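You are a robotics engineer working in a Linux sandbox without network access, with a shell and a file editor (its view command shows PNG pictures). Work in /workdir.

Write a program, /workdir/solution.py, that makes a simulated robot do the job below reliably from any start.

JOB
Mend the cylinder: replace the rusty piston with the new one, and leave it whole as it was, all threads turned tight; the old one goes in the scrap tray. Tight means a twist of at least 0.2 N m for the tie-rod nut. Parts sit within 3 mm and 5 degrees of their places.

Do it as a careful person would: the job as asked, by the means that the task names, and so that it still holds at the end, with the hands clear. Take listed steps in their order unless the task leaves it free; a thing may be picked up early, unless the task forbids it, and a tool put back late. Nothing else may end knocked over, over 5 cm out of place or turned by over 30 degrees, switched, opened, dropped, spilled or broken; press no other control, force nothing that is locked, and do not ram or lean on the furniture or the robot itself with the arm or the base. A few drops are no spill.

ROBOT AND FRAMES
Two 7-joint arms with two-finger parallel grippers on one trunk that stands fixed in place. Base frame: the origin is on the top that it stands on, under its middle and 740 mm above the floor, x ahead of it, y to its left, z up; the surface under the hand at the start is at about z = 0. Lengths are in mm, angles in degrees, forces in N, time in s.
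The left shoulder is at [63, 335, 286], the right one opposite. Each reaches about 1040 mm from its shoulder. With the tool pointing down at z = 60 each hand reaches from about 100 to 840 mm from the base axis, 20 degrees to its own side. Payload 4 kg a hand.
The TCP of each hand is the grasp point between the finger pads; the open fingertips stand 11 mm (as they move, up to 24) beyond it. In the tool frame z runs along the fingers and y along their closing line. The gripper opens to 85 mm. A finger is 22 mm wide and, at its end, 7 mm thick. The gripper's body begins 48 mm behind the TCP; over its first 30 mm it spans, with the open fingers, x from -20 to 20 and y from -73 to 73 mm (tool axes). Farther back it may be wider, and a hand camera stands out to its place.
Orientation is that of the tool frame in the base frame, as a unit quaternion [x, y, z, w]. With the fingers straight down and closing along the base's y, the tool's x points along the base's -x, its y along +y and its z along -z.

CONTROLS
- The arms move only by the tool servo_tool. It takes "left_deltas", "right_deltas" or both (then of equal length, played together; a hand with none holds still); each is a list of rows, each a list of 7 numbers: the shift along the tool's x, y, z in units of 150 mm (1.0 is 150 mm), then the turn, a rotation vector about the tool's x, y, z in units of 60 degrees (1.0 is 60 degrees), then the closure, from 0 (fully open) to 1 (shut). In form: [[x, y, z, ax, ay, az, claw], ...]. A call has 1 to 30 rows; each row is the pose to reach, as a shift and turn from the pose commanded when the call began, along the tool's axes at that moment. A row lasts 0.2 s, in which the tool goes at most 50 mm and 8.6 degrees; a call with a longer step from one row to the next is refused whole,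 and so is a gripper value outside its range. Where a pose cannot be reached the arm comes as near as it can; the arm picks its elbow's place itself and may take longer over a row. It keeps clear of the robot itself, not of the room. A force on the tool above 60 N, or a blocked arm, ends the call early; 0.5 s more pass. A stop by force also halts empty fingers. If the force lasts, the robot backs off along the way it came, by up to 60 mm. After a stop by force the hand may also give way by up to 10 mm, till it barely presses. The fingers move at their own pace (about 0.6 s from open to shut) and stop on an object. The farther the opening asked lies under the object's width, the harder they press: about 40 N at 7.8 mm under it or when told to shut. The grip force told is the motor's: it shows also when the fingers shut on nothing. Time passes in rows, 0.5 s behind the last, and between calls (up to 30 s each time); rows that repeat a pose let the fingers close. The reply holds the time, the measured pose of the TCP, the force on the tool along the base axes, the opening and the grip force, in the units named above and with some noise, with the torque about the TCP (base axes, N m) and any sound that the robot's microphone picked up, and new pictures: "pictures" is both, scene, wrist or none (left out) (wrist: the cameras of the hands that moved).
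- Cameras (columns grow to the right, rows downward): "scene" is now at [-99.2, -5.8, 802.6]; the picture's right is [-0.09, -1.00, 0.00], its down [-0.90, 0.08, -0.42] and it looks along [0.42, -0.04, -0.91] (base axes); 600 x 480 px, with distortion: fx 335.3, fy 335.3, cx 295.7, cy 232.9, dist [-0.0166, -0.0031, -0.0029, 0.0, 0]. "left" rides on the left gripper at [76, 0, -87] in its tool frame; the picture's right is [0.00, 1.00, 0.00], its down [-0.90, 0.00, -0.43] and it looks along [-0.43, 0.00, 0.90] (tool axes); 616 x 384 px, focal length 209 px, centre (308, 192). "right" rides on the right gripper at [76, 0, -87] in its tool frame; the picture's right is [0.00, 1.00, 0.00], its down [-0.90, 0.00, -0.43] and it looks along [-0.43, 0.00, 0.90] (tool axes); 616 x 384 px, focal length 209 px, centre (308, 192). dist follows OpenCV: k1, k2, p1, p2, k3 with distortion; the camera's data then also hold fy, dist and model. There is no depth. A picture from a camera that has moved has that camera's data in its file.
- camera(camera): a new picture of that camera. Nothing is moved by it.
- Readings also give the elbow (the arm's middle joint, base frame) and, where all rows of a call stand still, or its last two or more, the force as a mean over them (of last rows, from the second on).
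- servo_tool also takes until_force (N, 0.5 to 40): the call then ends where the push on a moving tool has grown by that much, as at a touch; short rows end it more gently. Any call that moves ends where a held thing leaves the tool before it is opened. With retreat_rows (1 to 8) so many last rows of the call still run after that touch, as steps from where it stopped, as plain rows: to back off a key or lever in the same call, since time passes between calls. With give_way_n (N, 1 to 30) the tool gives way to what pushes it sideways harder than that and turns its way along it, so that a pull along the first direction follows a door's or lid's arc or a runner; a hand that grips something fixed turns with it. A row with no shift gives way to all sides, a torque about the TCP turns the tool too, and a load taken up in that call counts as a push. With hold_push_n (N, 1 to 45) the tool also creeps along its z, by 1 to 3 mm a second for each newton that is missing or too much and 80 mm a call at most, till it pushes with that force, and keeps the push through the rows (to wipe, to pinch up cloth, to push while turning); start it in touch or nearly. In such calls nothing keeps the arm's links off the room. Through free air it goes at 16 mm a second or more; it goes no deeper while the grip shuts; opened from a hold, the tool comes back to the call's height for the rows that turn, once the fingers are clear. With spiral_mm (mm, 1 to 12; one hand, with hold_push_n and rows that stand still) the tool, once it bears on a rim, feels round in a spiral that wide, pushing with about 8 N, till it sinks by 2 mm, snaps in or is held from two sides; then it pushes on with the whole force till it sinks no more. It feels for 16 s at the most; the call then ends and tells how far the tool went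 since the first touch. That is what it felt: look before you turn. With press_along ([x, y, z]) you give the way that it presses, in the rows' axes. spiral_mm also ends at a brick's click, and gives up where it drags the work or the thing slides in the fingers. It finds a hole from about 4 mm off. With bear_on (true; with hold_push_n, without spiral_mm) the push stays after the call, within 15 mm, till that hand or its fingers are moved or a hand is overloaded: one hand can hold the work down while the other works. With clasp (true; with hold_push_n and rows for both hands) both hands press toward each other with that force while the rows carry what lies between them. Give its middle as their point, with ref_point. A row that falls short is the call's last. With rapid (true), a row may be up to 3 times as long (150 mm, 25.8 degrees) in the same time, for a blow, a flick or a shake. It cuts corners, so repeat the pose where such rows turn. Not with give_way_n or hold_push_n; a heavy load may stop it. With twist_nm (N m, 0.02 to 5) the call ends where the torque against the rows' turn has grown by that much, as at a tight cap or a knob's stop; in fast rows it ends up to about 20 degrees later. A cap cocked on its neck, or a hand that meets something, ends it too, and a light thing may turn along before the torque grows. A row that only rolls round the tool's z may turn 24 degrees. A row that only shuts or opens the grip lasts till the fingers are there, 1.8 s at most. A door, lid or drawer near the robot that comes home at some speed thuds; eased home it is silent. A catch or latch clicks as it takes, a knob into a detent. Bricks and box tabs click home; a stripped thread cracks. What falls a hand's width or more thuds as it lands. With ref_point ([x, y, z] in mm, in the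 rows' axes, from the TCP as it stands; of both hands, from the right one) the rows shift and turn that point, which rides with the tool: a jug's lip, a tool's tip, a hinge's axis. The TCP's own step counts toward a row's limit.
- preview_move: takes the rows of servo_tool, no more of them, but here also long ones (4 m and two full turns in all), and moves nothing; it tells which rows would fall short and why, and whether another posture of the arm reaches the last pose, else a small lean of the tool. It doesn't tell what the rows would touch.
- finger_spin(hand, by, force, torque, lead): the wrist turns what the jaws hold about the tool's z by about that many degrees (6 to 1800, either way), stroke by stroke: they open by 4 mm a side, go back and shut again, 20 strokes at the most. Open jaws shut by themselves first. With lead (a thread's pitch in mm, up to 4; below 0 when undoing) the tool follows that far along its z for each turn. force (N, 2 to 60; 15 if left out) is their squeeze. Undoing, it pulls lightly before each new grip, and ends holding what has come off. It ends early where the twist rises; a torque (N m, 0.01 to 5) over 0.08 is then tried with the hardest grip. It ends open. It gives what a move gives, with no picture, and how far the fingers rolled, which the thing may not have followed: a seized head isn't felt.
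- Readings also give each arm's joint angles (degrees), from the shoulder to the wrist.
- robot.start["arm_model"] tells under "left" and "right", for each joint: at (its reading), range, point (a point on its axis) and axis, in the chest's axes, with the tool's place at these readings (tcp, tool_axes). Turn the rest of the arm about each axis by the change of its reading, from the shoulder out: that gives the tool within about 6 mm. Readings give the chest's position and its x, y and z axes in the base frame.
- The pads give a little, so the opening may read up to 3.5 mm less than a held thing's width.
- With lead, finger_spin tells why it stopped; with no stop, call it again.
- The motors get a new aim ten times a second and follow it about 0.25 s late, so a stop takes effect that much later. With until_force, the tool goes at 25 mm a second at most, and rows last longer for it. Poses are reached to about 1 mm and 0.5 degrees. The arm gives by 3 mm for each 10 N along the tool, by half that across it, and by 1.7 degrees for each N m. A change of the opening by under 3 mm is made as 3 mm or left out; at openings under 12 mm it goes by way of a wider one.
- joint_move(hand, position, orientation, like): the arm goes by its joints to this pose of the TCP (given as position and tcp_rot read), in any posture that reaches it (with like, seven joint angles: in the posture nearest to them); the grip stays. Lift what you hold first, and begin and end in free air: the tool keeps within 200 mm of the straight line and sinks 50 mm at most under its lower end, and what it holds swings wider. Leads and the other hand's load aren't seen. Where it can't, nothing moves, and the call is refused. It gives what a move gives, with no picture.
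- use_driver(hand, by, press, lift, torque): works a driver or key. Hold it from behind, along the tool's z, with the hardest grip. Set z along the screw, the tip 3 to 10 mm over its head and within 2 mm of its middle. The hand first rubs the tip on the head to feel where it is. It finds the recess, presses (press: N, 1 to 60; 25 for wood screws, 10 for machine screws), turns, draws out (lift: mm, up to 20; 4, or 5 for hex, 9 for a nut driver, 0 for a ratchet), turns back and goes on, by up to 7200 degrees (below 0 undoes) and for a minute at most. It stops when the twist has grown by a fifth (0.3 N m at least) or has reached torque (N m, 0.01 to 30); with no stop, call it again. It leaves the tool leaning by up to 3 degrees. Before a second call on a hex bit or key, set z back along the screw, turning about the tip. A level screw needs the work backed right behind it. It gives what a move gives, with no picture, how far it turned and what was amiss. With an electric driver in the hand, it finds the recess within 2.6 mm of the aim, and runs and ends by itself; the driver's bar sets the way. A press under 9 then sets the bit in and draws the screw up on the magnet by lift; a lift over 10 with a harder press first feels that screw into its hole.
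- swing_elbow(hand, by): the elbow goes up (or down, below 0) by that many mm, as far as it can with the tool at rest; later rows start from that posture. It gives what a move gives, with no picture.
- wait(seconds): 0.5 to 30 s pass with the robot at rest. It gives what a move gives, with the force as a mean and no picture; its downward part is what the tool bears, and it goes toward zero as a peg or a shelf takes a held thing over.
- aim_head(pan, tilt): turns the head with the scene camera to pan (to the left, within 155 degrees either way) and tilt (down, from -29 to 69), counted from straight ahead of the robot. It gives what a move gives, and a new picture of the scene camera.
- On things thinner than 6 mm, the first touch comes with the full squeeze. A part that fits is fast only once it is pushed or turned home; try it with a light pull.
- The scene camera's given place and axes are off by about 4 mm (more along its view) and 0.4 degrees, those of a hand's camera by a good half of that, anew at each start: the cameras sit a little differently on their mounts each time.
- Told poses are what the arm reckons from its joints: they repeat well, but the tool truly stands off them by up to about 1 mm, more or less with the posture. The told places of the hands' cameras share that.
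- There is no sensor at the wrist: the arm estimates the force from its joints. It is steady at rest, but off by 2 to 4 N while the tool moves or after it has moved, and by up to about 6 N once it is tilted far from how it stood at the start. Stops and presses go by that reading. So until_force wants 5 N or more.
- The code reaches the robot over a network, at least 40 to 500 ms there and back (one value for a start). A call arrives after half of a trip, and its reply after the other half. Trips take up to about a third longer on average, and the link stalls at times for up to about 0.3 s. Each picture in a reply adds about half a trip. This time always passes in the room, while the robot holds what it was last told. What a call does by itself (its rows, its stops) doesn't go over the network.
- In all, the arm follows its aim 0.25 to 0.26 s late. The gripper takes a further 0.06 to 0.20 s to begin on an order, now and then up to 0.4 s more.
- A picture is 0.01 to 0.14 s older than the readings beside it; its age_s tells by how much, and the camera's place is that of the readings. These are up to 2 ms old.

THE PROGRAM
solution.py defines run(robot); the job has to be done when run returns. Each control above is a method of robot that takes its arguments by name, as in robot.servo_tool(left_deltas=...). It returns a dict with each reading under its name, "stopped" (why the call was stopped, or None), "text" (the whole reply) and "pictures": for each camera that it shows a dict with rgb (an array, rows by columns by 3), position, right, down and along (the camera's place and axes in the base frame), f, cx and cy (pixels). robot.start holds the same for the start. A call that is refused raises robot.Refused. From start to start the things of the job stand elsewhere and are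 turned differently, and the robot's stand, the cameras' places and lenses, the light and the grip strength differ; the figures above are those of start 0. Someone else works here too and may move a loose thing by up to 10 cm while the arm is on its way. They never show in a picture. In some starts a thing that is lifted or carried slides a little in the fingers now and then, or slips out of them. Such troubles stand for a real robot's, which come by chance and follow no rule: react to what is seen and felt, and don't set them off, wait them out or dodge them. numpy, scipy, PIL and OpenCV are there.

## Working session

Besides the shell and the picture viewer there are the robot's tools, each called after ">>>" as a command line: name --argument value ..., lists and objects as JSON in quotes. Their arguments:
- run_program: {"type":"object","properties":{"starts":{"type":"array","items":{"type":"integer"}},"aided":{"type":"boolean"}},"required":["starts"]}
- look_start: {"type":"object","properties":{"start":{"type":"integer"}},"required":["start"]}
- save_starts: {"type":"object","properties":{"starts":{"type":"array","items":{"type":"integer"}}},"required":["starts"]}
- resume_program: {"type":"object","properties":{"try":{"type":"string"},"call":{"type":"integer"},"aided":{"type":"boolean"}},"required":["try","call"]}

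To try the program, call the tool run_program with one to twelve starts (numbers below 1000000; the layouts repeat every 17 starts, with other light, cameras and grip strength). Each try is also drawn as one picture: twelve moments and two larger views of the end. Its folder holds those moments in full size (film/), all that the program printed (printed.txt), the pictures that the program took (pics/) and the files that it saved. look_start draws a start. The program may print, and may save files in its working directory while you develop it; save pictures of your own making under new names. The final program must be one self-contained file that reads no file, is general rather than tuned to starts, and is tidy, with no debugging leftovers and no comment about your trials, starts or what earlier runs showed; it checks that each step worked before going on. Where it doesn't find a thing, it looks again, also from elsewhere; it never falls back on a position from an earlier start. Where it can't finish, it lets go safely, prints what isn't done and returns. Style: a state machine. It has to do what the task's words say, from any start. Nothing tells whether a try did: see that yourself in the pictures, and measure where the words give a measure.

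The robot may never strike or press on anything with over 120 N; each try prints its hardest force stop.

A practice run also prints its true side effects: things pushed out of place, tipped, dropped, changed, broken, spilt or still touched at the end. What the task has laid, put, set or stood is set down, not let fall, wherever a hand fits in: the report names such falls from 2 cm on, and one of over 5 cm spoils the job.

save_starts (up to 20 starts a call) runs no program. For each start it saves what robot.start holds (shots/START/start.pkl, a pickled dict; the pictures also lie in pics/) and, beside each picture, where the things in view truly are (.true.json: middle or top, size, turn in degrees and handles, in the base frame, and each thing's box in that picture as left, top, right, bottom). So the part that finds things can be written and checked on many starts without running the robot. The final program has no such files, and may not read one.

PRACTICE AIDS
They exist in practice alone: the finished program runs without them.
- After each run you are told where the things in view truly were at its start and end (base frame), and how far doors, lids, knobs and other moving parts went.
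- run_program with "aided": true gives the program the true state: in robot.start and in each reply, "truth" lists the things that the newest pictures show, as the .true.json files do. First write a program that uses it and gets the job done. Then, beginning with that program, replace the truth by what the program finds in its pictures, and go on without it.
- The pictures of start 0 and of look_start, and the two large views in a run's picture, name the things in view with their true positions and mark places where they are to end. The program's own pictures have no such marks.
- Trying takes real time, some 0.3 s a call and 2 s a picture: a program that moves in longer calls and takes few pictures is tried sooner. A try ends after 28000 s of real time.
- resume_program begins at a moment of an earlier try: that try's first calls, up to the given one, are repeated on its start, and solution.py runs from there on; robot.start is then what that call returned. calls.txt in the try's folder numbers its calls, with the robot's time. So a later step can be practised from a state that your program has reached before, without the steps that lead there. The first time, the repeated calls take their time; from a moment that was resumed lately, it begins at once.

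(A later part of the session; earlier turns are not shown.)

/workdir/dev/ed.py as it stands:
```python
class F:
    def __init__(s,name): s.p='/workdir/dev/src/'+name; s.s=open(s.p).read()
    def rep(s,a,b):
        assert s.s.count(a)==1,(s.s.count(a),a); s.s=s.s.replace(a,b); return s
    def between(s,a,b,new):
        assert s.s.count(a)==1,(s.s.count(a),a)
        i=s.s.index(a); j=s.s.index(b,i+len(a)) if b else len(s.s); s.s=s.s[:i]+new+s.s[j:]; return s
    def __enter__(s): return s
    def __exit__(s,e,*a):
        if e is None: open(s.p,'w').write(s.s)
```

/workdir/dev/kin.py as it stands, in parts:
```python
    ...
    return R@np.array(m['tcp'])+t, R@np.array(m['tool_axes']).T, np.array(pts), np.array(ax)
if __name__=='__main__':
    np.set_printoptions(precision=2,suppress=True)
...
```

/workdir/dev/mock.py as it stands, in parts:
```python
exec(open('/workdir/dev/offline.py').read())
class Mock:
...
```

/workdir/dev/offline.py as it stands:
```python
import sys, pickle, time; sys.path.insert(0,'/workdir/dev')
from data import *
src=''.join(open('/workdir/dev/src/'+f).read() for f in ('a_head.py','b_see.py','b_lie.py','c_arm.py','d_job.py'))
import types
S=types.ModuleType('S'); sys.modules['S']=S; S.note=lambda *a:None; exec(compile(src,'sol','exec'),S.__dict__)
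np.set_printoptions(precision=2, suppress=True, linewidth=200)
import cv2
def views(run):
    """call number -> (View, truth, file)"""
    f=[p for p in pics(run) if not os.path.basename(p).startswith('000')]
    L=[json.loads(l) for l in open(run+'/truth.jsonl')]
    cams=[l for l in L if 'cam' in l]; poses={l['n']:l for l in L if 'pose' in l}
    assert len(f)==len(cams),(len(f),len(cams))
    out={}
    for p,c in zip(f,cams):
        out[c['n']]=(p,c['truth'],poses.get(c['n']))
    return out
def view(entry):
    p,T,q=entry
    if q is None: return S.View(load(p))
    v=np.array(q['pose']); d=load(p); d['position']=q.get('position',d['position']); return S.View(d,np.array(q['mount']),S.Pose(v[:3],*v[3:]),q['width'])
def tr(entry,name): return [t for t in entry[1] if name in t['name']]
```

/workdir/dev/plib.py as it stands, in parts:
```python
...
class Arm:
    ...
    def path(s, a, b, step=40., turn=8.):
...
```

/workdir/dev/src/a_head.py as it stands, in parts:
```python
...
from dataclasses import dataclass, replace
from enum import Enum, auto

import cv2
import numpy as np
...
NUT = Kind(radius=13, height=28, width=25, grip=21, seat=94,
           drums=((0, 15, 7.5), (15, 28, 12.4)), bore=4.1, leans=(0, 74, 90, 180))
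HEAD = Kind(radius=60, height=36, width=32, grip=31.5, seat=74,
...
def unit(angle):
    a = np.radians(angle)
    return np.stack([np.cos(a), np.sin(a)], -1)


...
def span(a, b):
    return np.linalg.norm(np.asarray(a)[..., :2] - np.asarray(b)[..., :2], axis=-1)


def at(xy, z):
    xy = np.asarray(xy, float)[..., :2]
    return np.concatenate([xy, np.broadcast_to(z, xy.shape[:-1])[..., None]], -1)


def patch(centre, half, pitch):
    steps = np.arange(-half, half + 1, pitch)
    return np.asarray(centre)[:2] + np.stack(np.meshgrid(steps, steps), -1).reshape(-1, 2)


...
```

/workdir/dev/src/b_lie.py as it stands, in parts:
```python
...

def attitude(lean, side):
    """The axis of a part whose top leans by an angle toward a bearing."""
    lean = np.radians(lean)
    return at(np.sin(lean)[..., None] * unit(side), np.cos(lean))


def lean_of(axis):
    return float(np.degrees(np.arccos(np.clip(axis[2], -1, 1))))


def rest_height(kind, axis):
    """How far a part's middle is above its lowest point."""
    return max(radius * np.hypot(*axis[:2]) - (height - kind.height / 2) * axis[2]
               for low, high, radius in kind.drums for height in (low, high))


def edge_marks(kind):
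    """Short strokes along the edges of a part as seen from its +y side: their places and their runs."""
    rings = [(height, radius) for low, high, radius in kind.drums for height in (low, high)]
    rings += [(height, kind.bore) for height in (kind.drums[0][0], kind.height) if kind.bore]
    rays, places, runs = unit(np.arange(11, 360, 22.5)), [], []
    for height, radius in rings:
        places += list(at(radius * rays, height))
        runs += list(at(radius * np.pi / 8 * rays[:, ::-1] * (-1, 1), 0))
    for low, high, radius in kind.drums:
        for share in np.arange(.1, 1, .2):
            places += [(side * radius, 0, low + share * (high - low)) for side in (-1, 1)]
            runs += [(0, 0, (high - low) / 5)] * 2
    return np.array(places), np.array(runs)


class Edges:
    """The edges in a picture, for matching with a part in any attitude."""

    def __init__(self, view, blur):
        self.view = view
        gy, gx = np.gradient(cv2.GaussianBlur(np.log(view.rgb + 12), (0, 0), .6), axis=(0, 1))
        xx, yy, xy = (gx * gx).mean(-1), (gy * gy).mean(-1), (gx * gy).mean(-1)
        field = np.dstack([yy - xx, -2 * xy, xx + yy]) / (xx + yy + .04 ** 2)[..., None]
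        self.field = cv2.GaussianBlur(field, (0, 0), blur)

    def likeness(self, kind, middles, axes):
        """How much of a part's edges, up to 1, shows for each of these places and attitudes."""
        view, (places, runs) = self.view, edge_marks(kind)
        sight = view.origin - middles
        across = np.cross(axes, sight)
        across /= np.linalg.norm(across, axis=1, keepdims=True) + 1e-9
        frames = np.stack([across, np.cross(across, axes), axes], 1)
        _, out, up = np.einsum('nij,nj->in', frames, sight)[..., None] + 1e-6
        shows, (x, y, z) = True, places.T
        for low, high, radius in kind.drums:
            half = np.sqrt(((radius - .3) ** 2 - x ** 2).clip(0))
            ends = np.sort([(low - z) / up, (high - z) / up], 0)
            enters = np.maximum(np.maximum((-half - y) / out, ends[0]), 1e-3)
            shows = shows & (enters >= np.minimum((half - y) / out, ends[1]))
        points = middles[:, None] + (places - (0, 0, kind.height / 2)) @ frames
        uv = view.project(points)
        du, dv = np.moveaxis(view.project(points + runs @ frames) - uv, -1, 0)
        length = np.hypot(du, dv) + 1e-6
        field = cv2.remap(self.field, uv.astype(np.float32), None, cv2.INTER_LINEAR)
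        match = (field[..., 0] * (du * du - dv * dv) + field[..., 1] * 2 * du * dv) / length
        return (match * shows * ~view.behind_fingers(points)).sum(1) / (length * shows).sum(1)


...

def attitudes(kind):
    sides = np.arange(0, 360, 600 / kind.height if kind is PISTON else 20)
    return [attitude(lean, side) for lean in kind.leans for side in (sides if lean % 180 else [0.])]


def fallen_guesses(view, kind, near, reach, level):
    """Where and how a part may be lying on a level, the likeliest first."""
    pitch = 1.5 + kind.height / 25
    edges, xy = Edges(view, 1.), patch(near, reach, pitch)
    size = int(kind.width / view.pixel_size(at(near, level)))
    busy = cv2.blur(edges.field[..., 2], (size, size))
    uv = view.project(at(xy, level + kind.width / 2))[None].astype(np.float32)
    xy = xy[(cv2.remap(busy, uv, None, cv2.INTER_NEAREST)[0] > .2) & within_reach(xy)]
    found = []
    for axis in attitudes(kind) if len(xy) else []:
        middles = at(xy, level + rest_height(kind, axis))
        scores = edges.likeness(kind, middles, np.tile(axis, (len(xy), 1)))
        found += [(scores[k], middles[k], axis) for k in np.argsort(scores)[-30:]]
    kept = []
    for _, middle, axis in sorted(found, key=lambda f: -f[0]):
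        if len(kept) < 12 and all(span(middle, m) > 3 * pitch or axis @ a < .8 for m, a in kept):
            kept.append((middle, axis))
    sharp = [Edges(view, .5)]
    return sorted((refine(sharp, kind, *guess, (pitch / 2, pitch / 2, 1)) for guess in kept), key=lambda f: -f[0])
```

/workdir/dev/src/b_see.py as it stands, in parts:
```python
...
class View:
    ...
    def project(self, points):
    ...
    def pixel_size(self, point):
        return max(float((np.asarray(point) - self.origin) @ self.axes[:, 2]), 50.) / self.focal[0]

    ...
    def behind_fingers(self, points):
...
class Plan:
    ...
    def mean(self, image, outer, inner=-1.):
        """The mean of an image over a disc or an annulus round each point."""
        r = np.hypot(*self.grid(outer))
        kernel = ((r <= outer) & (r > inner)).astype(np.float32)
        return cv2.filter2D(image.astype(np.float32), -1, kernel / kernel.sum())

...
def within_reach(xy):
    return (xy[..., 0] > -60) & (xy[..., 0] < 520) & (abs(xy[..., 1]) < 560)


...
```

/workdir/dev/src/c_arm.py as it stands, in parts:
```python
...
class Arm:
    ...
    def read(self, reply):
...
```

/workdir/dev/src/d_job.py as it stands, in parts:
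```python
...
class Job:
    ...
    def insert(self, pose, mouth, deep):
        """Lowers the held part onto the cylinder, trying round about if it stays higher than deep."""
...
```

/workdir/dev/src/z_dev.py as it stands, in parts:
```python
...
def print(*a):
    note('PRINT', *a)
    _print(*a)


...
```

View /tmp/m.png

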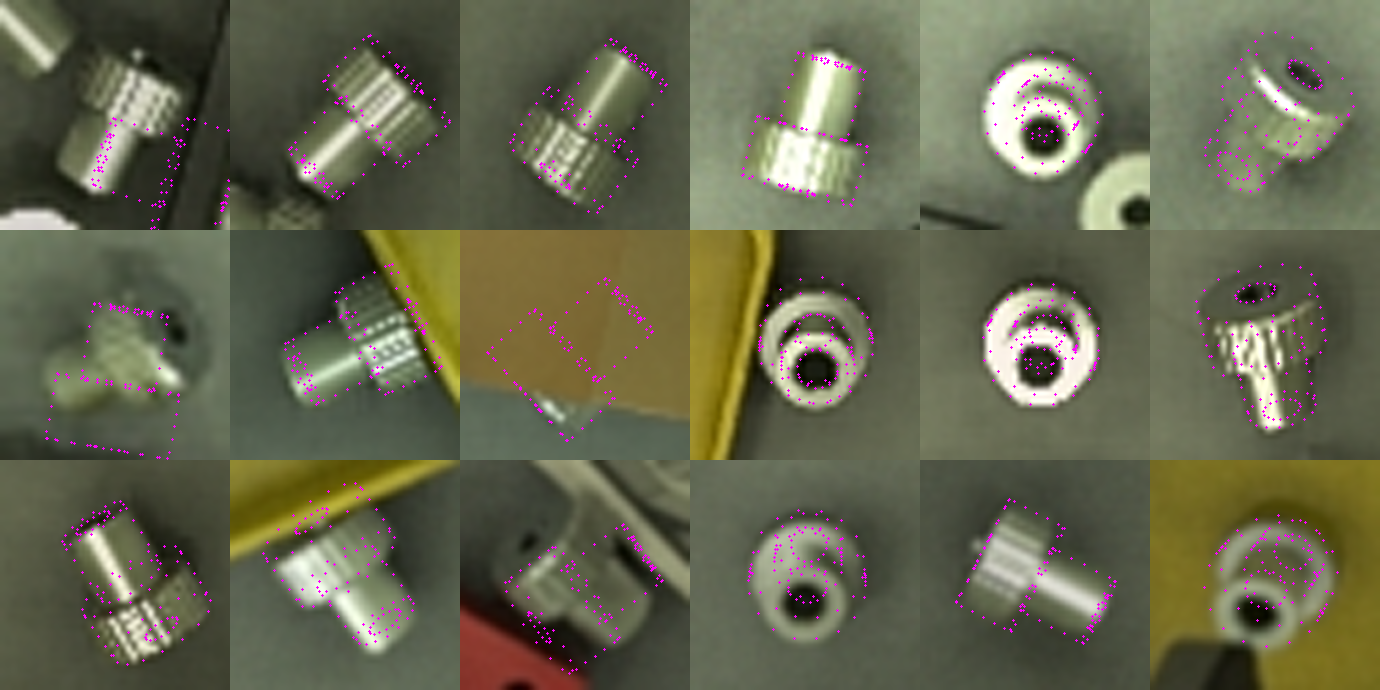

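```bash
cd /workdir; python3 - <<'E'
import sys; sys.path.insert(0,'dev')
from ed import F
with F('b_lie.py') as f:
    f.between("def rest_height(","class Edges",'''def resting(kind, floors, axes):
    """The middles of a part that rests in these attitudes with its lowest point as high as these points."""
    lifts = [radius * span(axes, (0, 0)) - (height - kind.height / 2) * axes[..., 2]
             for low, high, radius in kind.drums for height in (low, high)]
    return at(floors, floors[..., 2] + np.maximum(np.max(lifts, 0), kind.height / 2 * axes[..., 2]))


@cache
def edge_marks(kind):
    """Short strokes along the rims and the streaks of a part as seen from its +y side: places and runs."""
    rings = [(height, radius) for low, high, radius in kind.drums for height in (low, high)]
    rings += [(height, kind.bore) for height in (kind.drums[0][0], kind.height) if kind.bore]
    rays, places, runs = unit(np.arange(11, 360, 22.5)), [], []
    for height, radius in rings:
        places += list(at(radius * rays, height))
        runs += list(at(radius * np.pi / 8 * rays[:, ::-1] * (-1, 1), 0))
    for low, high, radius in kind.drums:
        for angle, weight in [(0, 1), (180, 1)] + [(a, STREAK) for a in (50, 77, 103, 130) if kind is NUT]:
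            places += [at(radius * unit(angle), low + share * (high - low)) for share in (1 / 6, 1 / 2, 5 / 6)]
            runs += [(0, 0, weight * (high - low) / 3)] * 3
    return np.array(places), np.array(runs)


''')
    f.rep(".04 ** 2","EPS ** 2")
    f.between("        return (match * shows","def attitudes",'''        match, length = match * shows * ~view.behind_fingers(points), length * shows
        overall = match.sum(1) / length.sum(1)
        shares = [(match[:, group].sum(1) + PRIOR * match.sum(1)) / (length[:, group].sum(1) + PRIOR * length.sum(1))
                  for group in (runs[:, 2] > 0, runs[:, 2] == 0)]
        return (overall + np.min(shares, 0)) / 2


def refine(edges, kind, floor, axis, levels):
    """The best match near a guess, over several pictures: its likeness, the point below it and its axis."""
    random, best = np.random.default_rng(0), np.r_[floor, axis]
    scatter = np.diag(np.r_[[1 + kind.height / 40] * 2, np.ptp(levels) / 4, .12, .12, .06] ** 2)
    for _ in range(7):
        tries = np.r_[[best], random.multivariate_normal(best, scatter, 150)]
        tries[:, 2] = tries[:, 2].clip(*levels)
        tries[:, 3:] /= np.linalg.norm(tries[:, 3:], axis=1, keepdims=True)
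        middles = resting(kind, tries[:, :3], tries[:, 3:])
        scores = np.mean([e.likeness(kind, middles, tries[:, 3:]) for e in edges], 0)
        best, scatter = tries[scores.argmax()], .7 * np.cov(tries[np.argsort(scores)[-15:]].T) + .3 * scatter
    return float(scores.max()), best[:3], best[3:]


''')
    f.between("def fallen_guesses(",None,'''def fallen_guesses(view, kind, xy, level):
    """Places among xy and attitudes in which a part may be resting on a level, the likeliest first."""
    edges, size = Edges(view, 1.), int(kind.width / view.pixel_size(at(xy.mean(0), level)))
    busy = cv2.blur(edges.field[..., 2], (size, size))
    uv = view.project(at(xy, level + kind.width / 2))[None].astype(np.float32)
    floors, found, kept = at(xy[cv2.remap(busy, uv, None, cv2.INTER_NEAREST)[0] > .2], level), [], []
    for axis in attitudes(kind) if len(floors) else []:
        axes = np.tile(axis, (len(floors), 1))
        scores = edges.likeness(kind, resting(kind, floors, axes), axes)
        found += [(scores[k], floors[k], axis) for k in np.argsort(scores)[-30:]]
    for _, floor, axis in sorted(found, key=lambda f: -f[0]):
        if len(kept) < 12 and all(span(floor, f) > kind.height / 5 or axis @ a < .8 for f, a in kept):
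            kept.append((floor, axis))
    return kept
''')
    f.rep("def attitude(","STREAK, EPS, PRIOR = .4, .03, .15\n\n\ndef attitude(")
with F('a_head.py') as f:
    f.rep("from enum import Enum, auto\n","from enum import Enum, auto\nfrom functools import cache\n")
    f.rep("((0, 15, 7.5), (15, 28, 12.4))","((0, 16, 7.8), (16, 28, 12.4))")
E
cat > /tmp/lie2.py <<'E'
exec(open('/workdir/dev/offline.py').read())
import glob, dataclasses
D=[]
for run in sorted(glob.glob('runs/022_*')):
    V=views(run); ks=[k for k in sorted(V) if V[k][2]][-14:]; near={}
    for k in ks:
        v=view(V[k])
        for t in tr(V[k],'nut'):
            c=np.array(t['centre'],float)
            if t['tilt']>5 and S.span(c,v.pose.point)<130 and not v.behind_fingers(c[None])[0] and c[0]!=401: near.setdefault(tuple(c),[]).append((S.span(c,v.pose.point)+v.pose.z,v,t))
    for c,L in near.items():
        L.sort(key=lambda x:x[0])
        if len(L)>=2: D.append((run[-2:],np.array(c),L[0][2]['tilt'],[x[1] for x in L[:3]]))
def test(verbose=False,rad=12):
    S.edge_marks.cache_clear(); R=[]
    for name,c,tilt,W in D:
        G=S.fallen_guesses(W[0],S.NUT,S.patch(c+.7,rad,2.6),2); E=[S.Edges(v,.5) for v in W]
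        r=sorted((S.refine(E,S.NUT,*g,(0,8)) for g in G[:8]),key=lambda r:-r[0])
        ok=lambda x:S.span(x[1],c)<3.5 and abs(S.lean_of(x[2])-tilt)<22
        good=max([x[0] for x in r if ok(x)],default=0); best=next((x for x in r if ok(x)),r[0])
        bad=max([x[0] for x in r if S.span(x[1],c)>6 or x[2]@best[2]<.7],default=0)
        R.append((good,bad,S.span(best[1],c),abs(S.lean_of(best[2])-tilt)))
        if verbose: print(name,tilt,len(W),np.round(R[-1],2))
    R=np.array(R); return 'good %.3f margin %.3f min %.2f wins %d/%d err %.1f lean %.1f'%(R[:,0].mean(),(R[:,0]-R[:,1]).mean(),(R[:,0]-R[:,1]).min(),(R[:,0]>R[:,1]).sum(),len(R),np.median(R[:,2]),np.mean(R[:,3].clip(0,22)))
if __name__=='__main__':
    print(test(True))
    for k,vals in dict(STREAK=(0.01,.8),EPS=(.02,.045),PRIOR=(.05,1.)).items():
        o=getattr(S,k)
        for x in vals: setattr(S,k,x); print(k,x,test(),flush=True)
        setattr(S,k,o)
    for h,r in ((15,7.2),(16,7.2),(17,7.5),(16,8.3)):
        object.__setattr__(S.NUT,'drums',((0,h,r),(h,28,12.4))); print(h,r,test(),flush=True)
E
time python3 /tmp/lie2.py
```

```text
68 90 3 [0.42 0.31 0.48 0.77]
68 90 3 [0.53 0.31 0.89 0.51]
68 90 3 [0.46 0.23 2.43 9.16]
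74 75 3 [0.45 0.3  0.67 2.16]
74 180 3 [0.6  0.5  0.37 0.85]
74 74 2 [0.35 0.31 0.66 1.47]
75 75 2 [0.34 0.3  1.5  1.91]
81 90 3 [0.43 0.19 0.97 4.21]
82 180 3 [0.6  0.56 0.38 7.65]
82 180 3 [0.57 0.5  0.46 4.47]
82 74 3 [0.41 0.2  0.1  1.81]
82 90 3 [0.46 0.31 1.77 3.81]
83 90 3 [0.49 0.21 1.31 6.27]
84 75 2 [ 0.41  0.35  2.95 20.28]
84 180 3 [0.6  0.52 0.92 2.7 ]
84 90 2 [0.37 0.3  0.6  5.54]
84 180 3 [0.62 0.76 2.04 8.69]
good 0.479 margin 0.117 min -0.14 wins 16/17 err 0.9 lean 4.8
STREAK 0.01 good 0.505 margin 0.114 min -0.11 wins 16/17 err 0.8 lean 5.1
STREAK 0.8 good 0.462 margin 0.109 min -0.15 wins 16/17 err 0.9 lean 5.9
EPS 0.02 good 0.497 margin 0.112 min -0.13 wins 16/17 err 0.8 lean 5.0
EPS 0.045 good 0.453 margin 0.119 min -0.13 wins 16/17 err 0.7 lean 5.1
PRIOR 0.05 good 0.463 margin 0.118 min -0.15 wins 16/17 err 0.9 lean 5.1
PRIOR 1.0 good 0.507 margin 0.125 min -0.11 wins 16/17 err 0.9 lean 4.7
15 7.2 good 0.458 margin 0.096 min -0.14 wins 16/17 err 0.8 lean 5.6
16 7.2 good 0.485 margin 0.121 min -0.14 wins 16/17 err 0.8 lean 6.0
17 7.5 good 0.495 margin 0.139 min -0.14 wins 16/17 err 0.8 lean 5.5
16 8.3 good 0.470 margin 0.109 min -0.12 wins 15/17 err 0.7 lean 5.0
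real	2m20.129s
user	2m19.360s
sys	0m0.908s
```

```bash
cd /workdir; python3 - <<'E'
import sys; sys.path.insert(0,'dev')
from ed import F
with F('b_lie.py') as f:
    f.between("        for angle, weight in","    return np.array(places)",'''        for share in (.1, .3, .5, .7, .9):
            places += [(side * radius, 0, low + share * (high - low)) for side in (-1, 1)]
            runs += [(0, 0, (high - low) / 5)] * 2
''')
    f.rep("along the rims and the streaks of a part","along the edges of a part")
    f.rep("STREAK, EPS, PRIOR = .4, .03, .15","EPS, PRIOR, ODD = .035, .15, .004")
    f.rep("""        best, scatter = tries[scores""","""        scores -= ODD * abs(lean_of(tries[:, 3:])[:, None] - kind.leans).min(1).clip(0, 15)
        best, scatter = tries[scores""")
    f.rep("return float(np.degrees(np.arccos(np.clip(axis[2], -1, 1))))","return np.degrees(np.arccos(np.clip(axis[..., 2], -1, 1)))")
with F('a_head.py') as f:
    f.rep("((0, 16, 7.8), (16, 28, 12.4))","((0, 17, 7.5), (17, 28, 12.4))")
E
cat > /tmp/lie3.py <<'E'
exec(open('/workdir/dev/offline.py').read())
import glob
from multiprocessing import Pool
name=sys.argv[1]; kind={'nut':S.NUT,'piston':S.PISTON,'head':S.HEAD}[name]
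for a in sys.argv[2:]: setattr(S,a.split('=')[0],float(a.split('=')[1]))
def one(run):
    V=views(run); ks=[k for k in sorted(V) if V[k][2]][-14:]; out=[]; done=set()
    for k in ks:
        v=view(V[k])
        if v.pose.z<200: continue
        for t in tr(V[k],name):
            c=np.array(t['centre'],float)
            if (t['tilt']<5 and name=='nut') or S.span(c,v.pose.point)>120 or v.behind_fingers(c[None])[0] or tuple(c) in done or c[0]==401 or c[2]>100: continue
            done.add(tuple(c)); xy=S.patch(v.pose.point,140,1.5+kind.height/25); t0=time.time()
            for o in V[k][1]:
                if o is not t and 'tray' not in o['name']: xy=xy[S.span(xy,o['centre'])>(18 if 'nut' in o['name'] else 55)]
            lv=2 if c[2]<60 else 56
            G=S.fallen_guesses(v,kind,xy[S.within_reach(xy)],lv); E=[S.Edges(v,.5)]
            r=sorted((S.refine(E,kind,*g,(0,8) if lv==2 else (36,76)) for g in G),key=lambda r:-r[0])
            good=[x for x in r if S.span(x[1],c)<(10 if name=='nut' else 20)]; bad=[x for x in r if S.span(x[1],c)>(15 if name=='nut' else 35)]
            out.append('%s t%d true %s | clutter %s | %.0fs'%(run[-2:],t['tilt'],good and '%.2f d%.0f lean %d'%(good[0][0],S.span(good[0][1],c),S.lean_of(good[0][2])),' '.join('%.2f'%x[0] for x in bad[:3])+(' at %s l%d'%(bad[0][1][:2].round(),S.lean_of(bad[0][2])) if bad else ''),time.time()-t0))
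    return out
with Pool(2) as p:
    for o in p.map(one,sorted(glob.glob('runs/022_*'))):
        if o: print('\n'.join(o))
E
export OMP_NUM_THREADS=1; python3 /tmp/lie3.py nut;  python3 /tmp/lie3.py piston; python3 /tmp/lie3.py head
```

```text
68 t90 true 0.49 d3 lean 74 | clutter 0.39 0.39 0.36 at [280. -82.] l90 | 4s
68 t90 true 0.55 d2 lean 90 | clutter 0.37 0.37 0.36 at [ 269. -132.] l90 | 4s
68 t90 true 0.48 d1 lean 95 | clutter 0.42 0.38 0.36 at [ 272. -139.] l78 | 5s
74 t75 true 0.43 d5 lean 75 | clutter 0.39 0.39 0.38 at [166.  92.] l78 | 6s
74 t180 true 0.76 d0 lean 178 | clutter 0.39 0.39 0.38 at [166.  92.] l78 | 6s
74 t74 true 0.39 d1 lean 71 | clutter 0.36 0.36 0.36 at [152. 226.] l90 | 6s
75 t75 true [] | clutter 0.48 0.46 0.44 at [206. -75.] l172 | 3s
81 t90 true 0.48 d1 lean 74 | clutter 0.36 0.35 0.35 at [216. -20.] l74 | 4s
82 t180 true 0.67 d4 lean 177 | clutter 0.44 0.40 0.37 at [ 468. -109.] l91 | 7s
82 t180 true 0.66 d0 lean 175 | clutter 0.44 0.40 0.37 at [ 468. -109.] l91 | 7s
82 t74 true 0.43 d1 lean 73 | clutter 0.44 0.40 0.37 at [ 468. -109.] l91 | 7s
82 t90 true 0.40 d3 lean 90 | clutter 0.42 0.41 0.39 at [308. 243.] l0 | 4s
83 t90 true 0.51 d2 lean 75 | clutter 0.41 0.40 0.39 at [262. 216.] l4 | 4s
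84 t75 true 0.44 d1 lean 4 | clutter 0.48 0.48 0.43 at [ 516. -157.] l159 | 5s
84 t180 true 0.70 d4 lean 0 | clutter 0.43 0.43 0.41 at [222.  13.] l80 | 5s
84 t90 true 0.40 d1 lean 73 | clutter 0.37 0.36 0.34 at [211.  60.] l1 | 4s
84 t180 true 0.79 d1 lean 1 | clutter 0.39 0.38 0.36 at [275. 153.] l74 | 5s
68 t12 true 0.43 d2 lean 8 | clutter 0.39 0.37 0.36 at [261. -64.] l107 | 3s
68 t0 true 0.75 d2 lean 0 | clutter 0.37 0.34 0.34 at [161. 212.] l86 | 3s
69 t0 true 0.72 d0 lean 1 | clutter 0.43 0.42 0.40 at [ 258. -158.] l0 | 4s
69 t0 true 0.80 d1 lean 0 | clutter 0.32 0.29 0.28 at [ 244. -233.] l109 | 2s
74 t107 true 0.72 d2 lean 107 | clutter 0.42 0.41 0.38 at [254. 311.] l106 | 4s
74 t107 true 0.48 d0 lean 103 | clutter 0.38 0.34 0.30 at [170.  10.] l84 | 2s
75 t0 true [] | clutter 0.37 0.33 0.29 at [ 269. -158.] l83 | 1s
81 t0 true 0.79 d1 lean 1 | clutter 0.41 0.39 0.36 at [236. -20.] l110 | 2s
81 t0 true 0.76 d1 lean 1 | clutter 0.38 0.36 0.35 at [ 354. -344.] l83 | 3s
82 t107 true 0.76 d1 lean 105 | clutter 0.37 0.37 0.36 at [226. 180.] l107 | 3s
82 t107 true 0.52 d1 lean 105 | clutter 0.29 0.25 0.23 at [ 263. -500.] l3 | 2s
83 t0 true 0.77 d1 lean 0 | clutter 0.35 0.32 0.31 at [234. 253.] l87 | 3s
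83 t83 true 0.66 d3 lean 84 | clutter 0.50 0.41 0.38 at [227.   8.] l113 | 3s
84 t107 true 0.67 d1 lean 106 | clutter 0.37 0.36 0.36 at [177. 222.] l99 | 3s
84 t0 true 0.53 d2 lean 1 | clutter 0.36 0.35 0.34 at [283. -54.] l111 | 2s
68 t0 true 0.91 d8 lean 0 | clutter 0.30 0.27 at [467.  41.] l24 | 1s
69 t0 true 0.87 d8 lean 1 | clutter 0.47 0.39 0.39 at [ 235. -166.] l53 | 1s
74 t180 true [] | clutter 0.37 0.37 0.37 at [180. -20.] l24 | 1s
75 t0 true [] | clutter 0.66 0.65 0.65 at [ 208. -129.] l24 | 1s
81 t180 true 0.26 d3 lean 25 | clutter 0.40 0.31 0.28 at [ 146. -184.] l25 | 1s
82 t0 true 0.92 d8 lean 0 | clutter 0.41 0.40 0.39 at [11. -5.] l22 | 1s
83 t0 true 0.93 d4 lean 24 | clutter 0.44 0.43 0.40 at [ 330. -272.] l24 | 1s
84 t0 true 0.92 d2 lean 24 | clutter 0.40 0.40 0.37 at [ 491. -174.] l25 | 1s
```

```bash
cd /workdir; wc -l dev/src/*; cat dev/build.sh; cat dev/src/a_head.py
```

```text
  102 dev/src/a_head.py
  111 dev/src/b_lie.py
  333 dev/src/b_see.py
  248 dev/src/c_arm.py
  598 dev/src/d_job.py
  110 dev/src/z_dev.py
 1502 total
#!/bin/bash
# build.sh dev | final
cd /workdir/dev/src
if [ "$1" = final ]; then
  cat a_head.py b_see.py b_lie.py c_arm.py d_job.py | grep -vE '^\s*note\(' > /workdir/solution.py
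else
  cat a_head.py b_see.py b_lie.py c_arm.py d_job.py z_dev.py > /workdir/solution.py
fi
python3 -m py_compile /workdir/solution.py && python3 -m pyflakes /workdir/solution.py 2>/dev/null; wc -l /workdir/solution.py; rm -rf /workdir/__pycache__
"""Mends an air cylinder: takes off the four nuts and the head, puts the rusty piston in the scrap
tray, fits the new one, and puts the head and the nuts back.

Lengths are in mm and angles in degrees, in the robot's base frame; the bench top is z = 0.
"""
from dataclasses import dataclass, replace
from enum import Enum, auto
from functools import cache

import cv2
import numpy as np
from scipy import ndimage
from scipy.optimize import least_squares
from scipy.spatial.transform import Rotation


@dataclass(frozen=True)
class Kind:
    """The measures of a part; heights count from its foot."""
    radius: float       # of its outline from above
    height: float
    width: float        # where it is gripped
    grip: float         # height at which it is gripped
    seat: float         # z of its foot when it is fitted
    drums: tuple        # its round sections, as (from, to, radius)
    bore: float         # radius of the hole through them
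    leans: tuple        # angles off the upright at which it tends to come to rest


NUT = Kind(radius=13, height=28, width=25, grip=21, seat=94,
           drums=((0, 17, 7.5), (17, 28, 12.4)), bore=4.1, leans=(0, 74, 90, 180))
HEAD = Kind(radius=60, height=36, width=32, grip=31.5, seat=74,
            drums=((20, 36, 16),), bore=8.3, leans=(0, 25))
PISTON = Kind(radius=31, height=100, width=16, grip=67, seat=30,
              drums=((0, 24, 30.5), (24, 100, 8)), bore=0, leans=(0, 85, 107))
NUT_BORE, NUT_RIM = 4.1, 12.3
PLATE_Z, HOLE, GLAND, GLAND_BORE = 20., 4.5, 16., 8.3
DISC_Z, DISC = 24., 30.3
ROD_SPACING, ROD_TOP, PITCH = 62., 104., 1.25
TRAY_FLOOR, TRAY_RIM = 4., 30.

PINCH = 13.             # from the TCP to the part of the pads that holds things
SHOULDER_Z, UPPER_ARM, FOREARM, WRIST = 286., 421., 314., 309.5 + PINCH
MAST = [((-30., 0.), 70., 100.), ((-40., 0.), 25., 800.)]     # as columns of (place, radius, top)
LEEWAY = 12.            # between a hand and the rest of the robot
TILTS = (0, -12, 12, -22, 22, -32, 32)
ROLLS = (0, -40, 40, -80, 80, -120, 120, -160, 160)
CARRY = 148.            # level of a carried part's foot
TRAVEL = 170.           # level of the empty hand's pads
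WIDE = 66.              # opening with which the hand's camera looks round
TALLEST = 280.          # of the things on the bench
THREAD = 2200.          # turn of a nut from its seat to the end of the thread
TIGHT = .3              # N m that a nut has to withstand: more than is asked, as the reading is noisy


class Hindered(Exception):
    """A step did not work."""


class OutOfReach(Hindered):
    """The arm at work has no way to do a step."""


class Dropped(Exception):
    """The part has left the fingers."""


def wrap(angle, period=360.):
    return (angle + period / 2) % period - period / 2


def bearing(v):
    return float(np.degrees(np.arctan2(v[1], v[0])))


def unit(angle):
    a = np.radians(angle)
    return np.stack([np.cos(a), np.sin(a)], -1)


def turned(v, angle):
    return v[0] * unit(angle) + v[1] * unit(angle + 90)


def span(a, b):
    return np.linalg.norm(np.asarray(a)[..., :2] - np.asarray(b)[..., :2], axis=-1)


def at(xy, z):
    xy = np.asarray(xy, float)[..., :2]
    return np.concatenate([xy, np.broadcast_to(z, xy.shape[:-1])[..., None]], -1)


def patch(centre, half, pitch):
    steps = np.arange(-half, half + 1, pitch)
    return np.asarray(centre)[:2] + np.stack(np.meshgrid(steps, steps), -1).reshape(-1, 2)


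def corners(centre, turn):
    """The places of the four tie rods, crosswise."""
    return np.asarray(centre)[:2] + ROD_SPACING / np.sqrt(2) * unit(turn + np.array([45, 225, 135, 315]))
```

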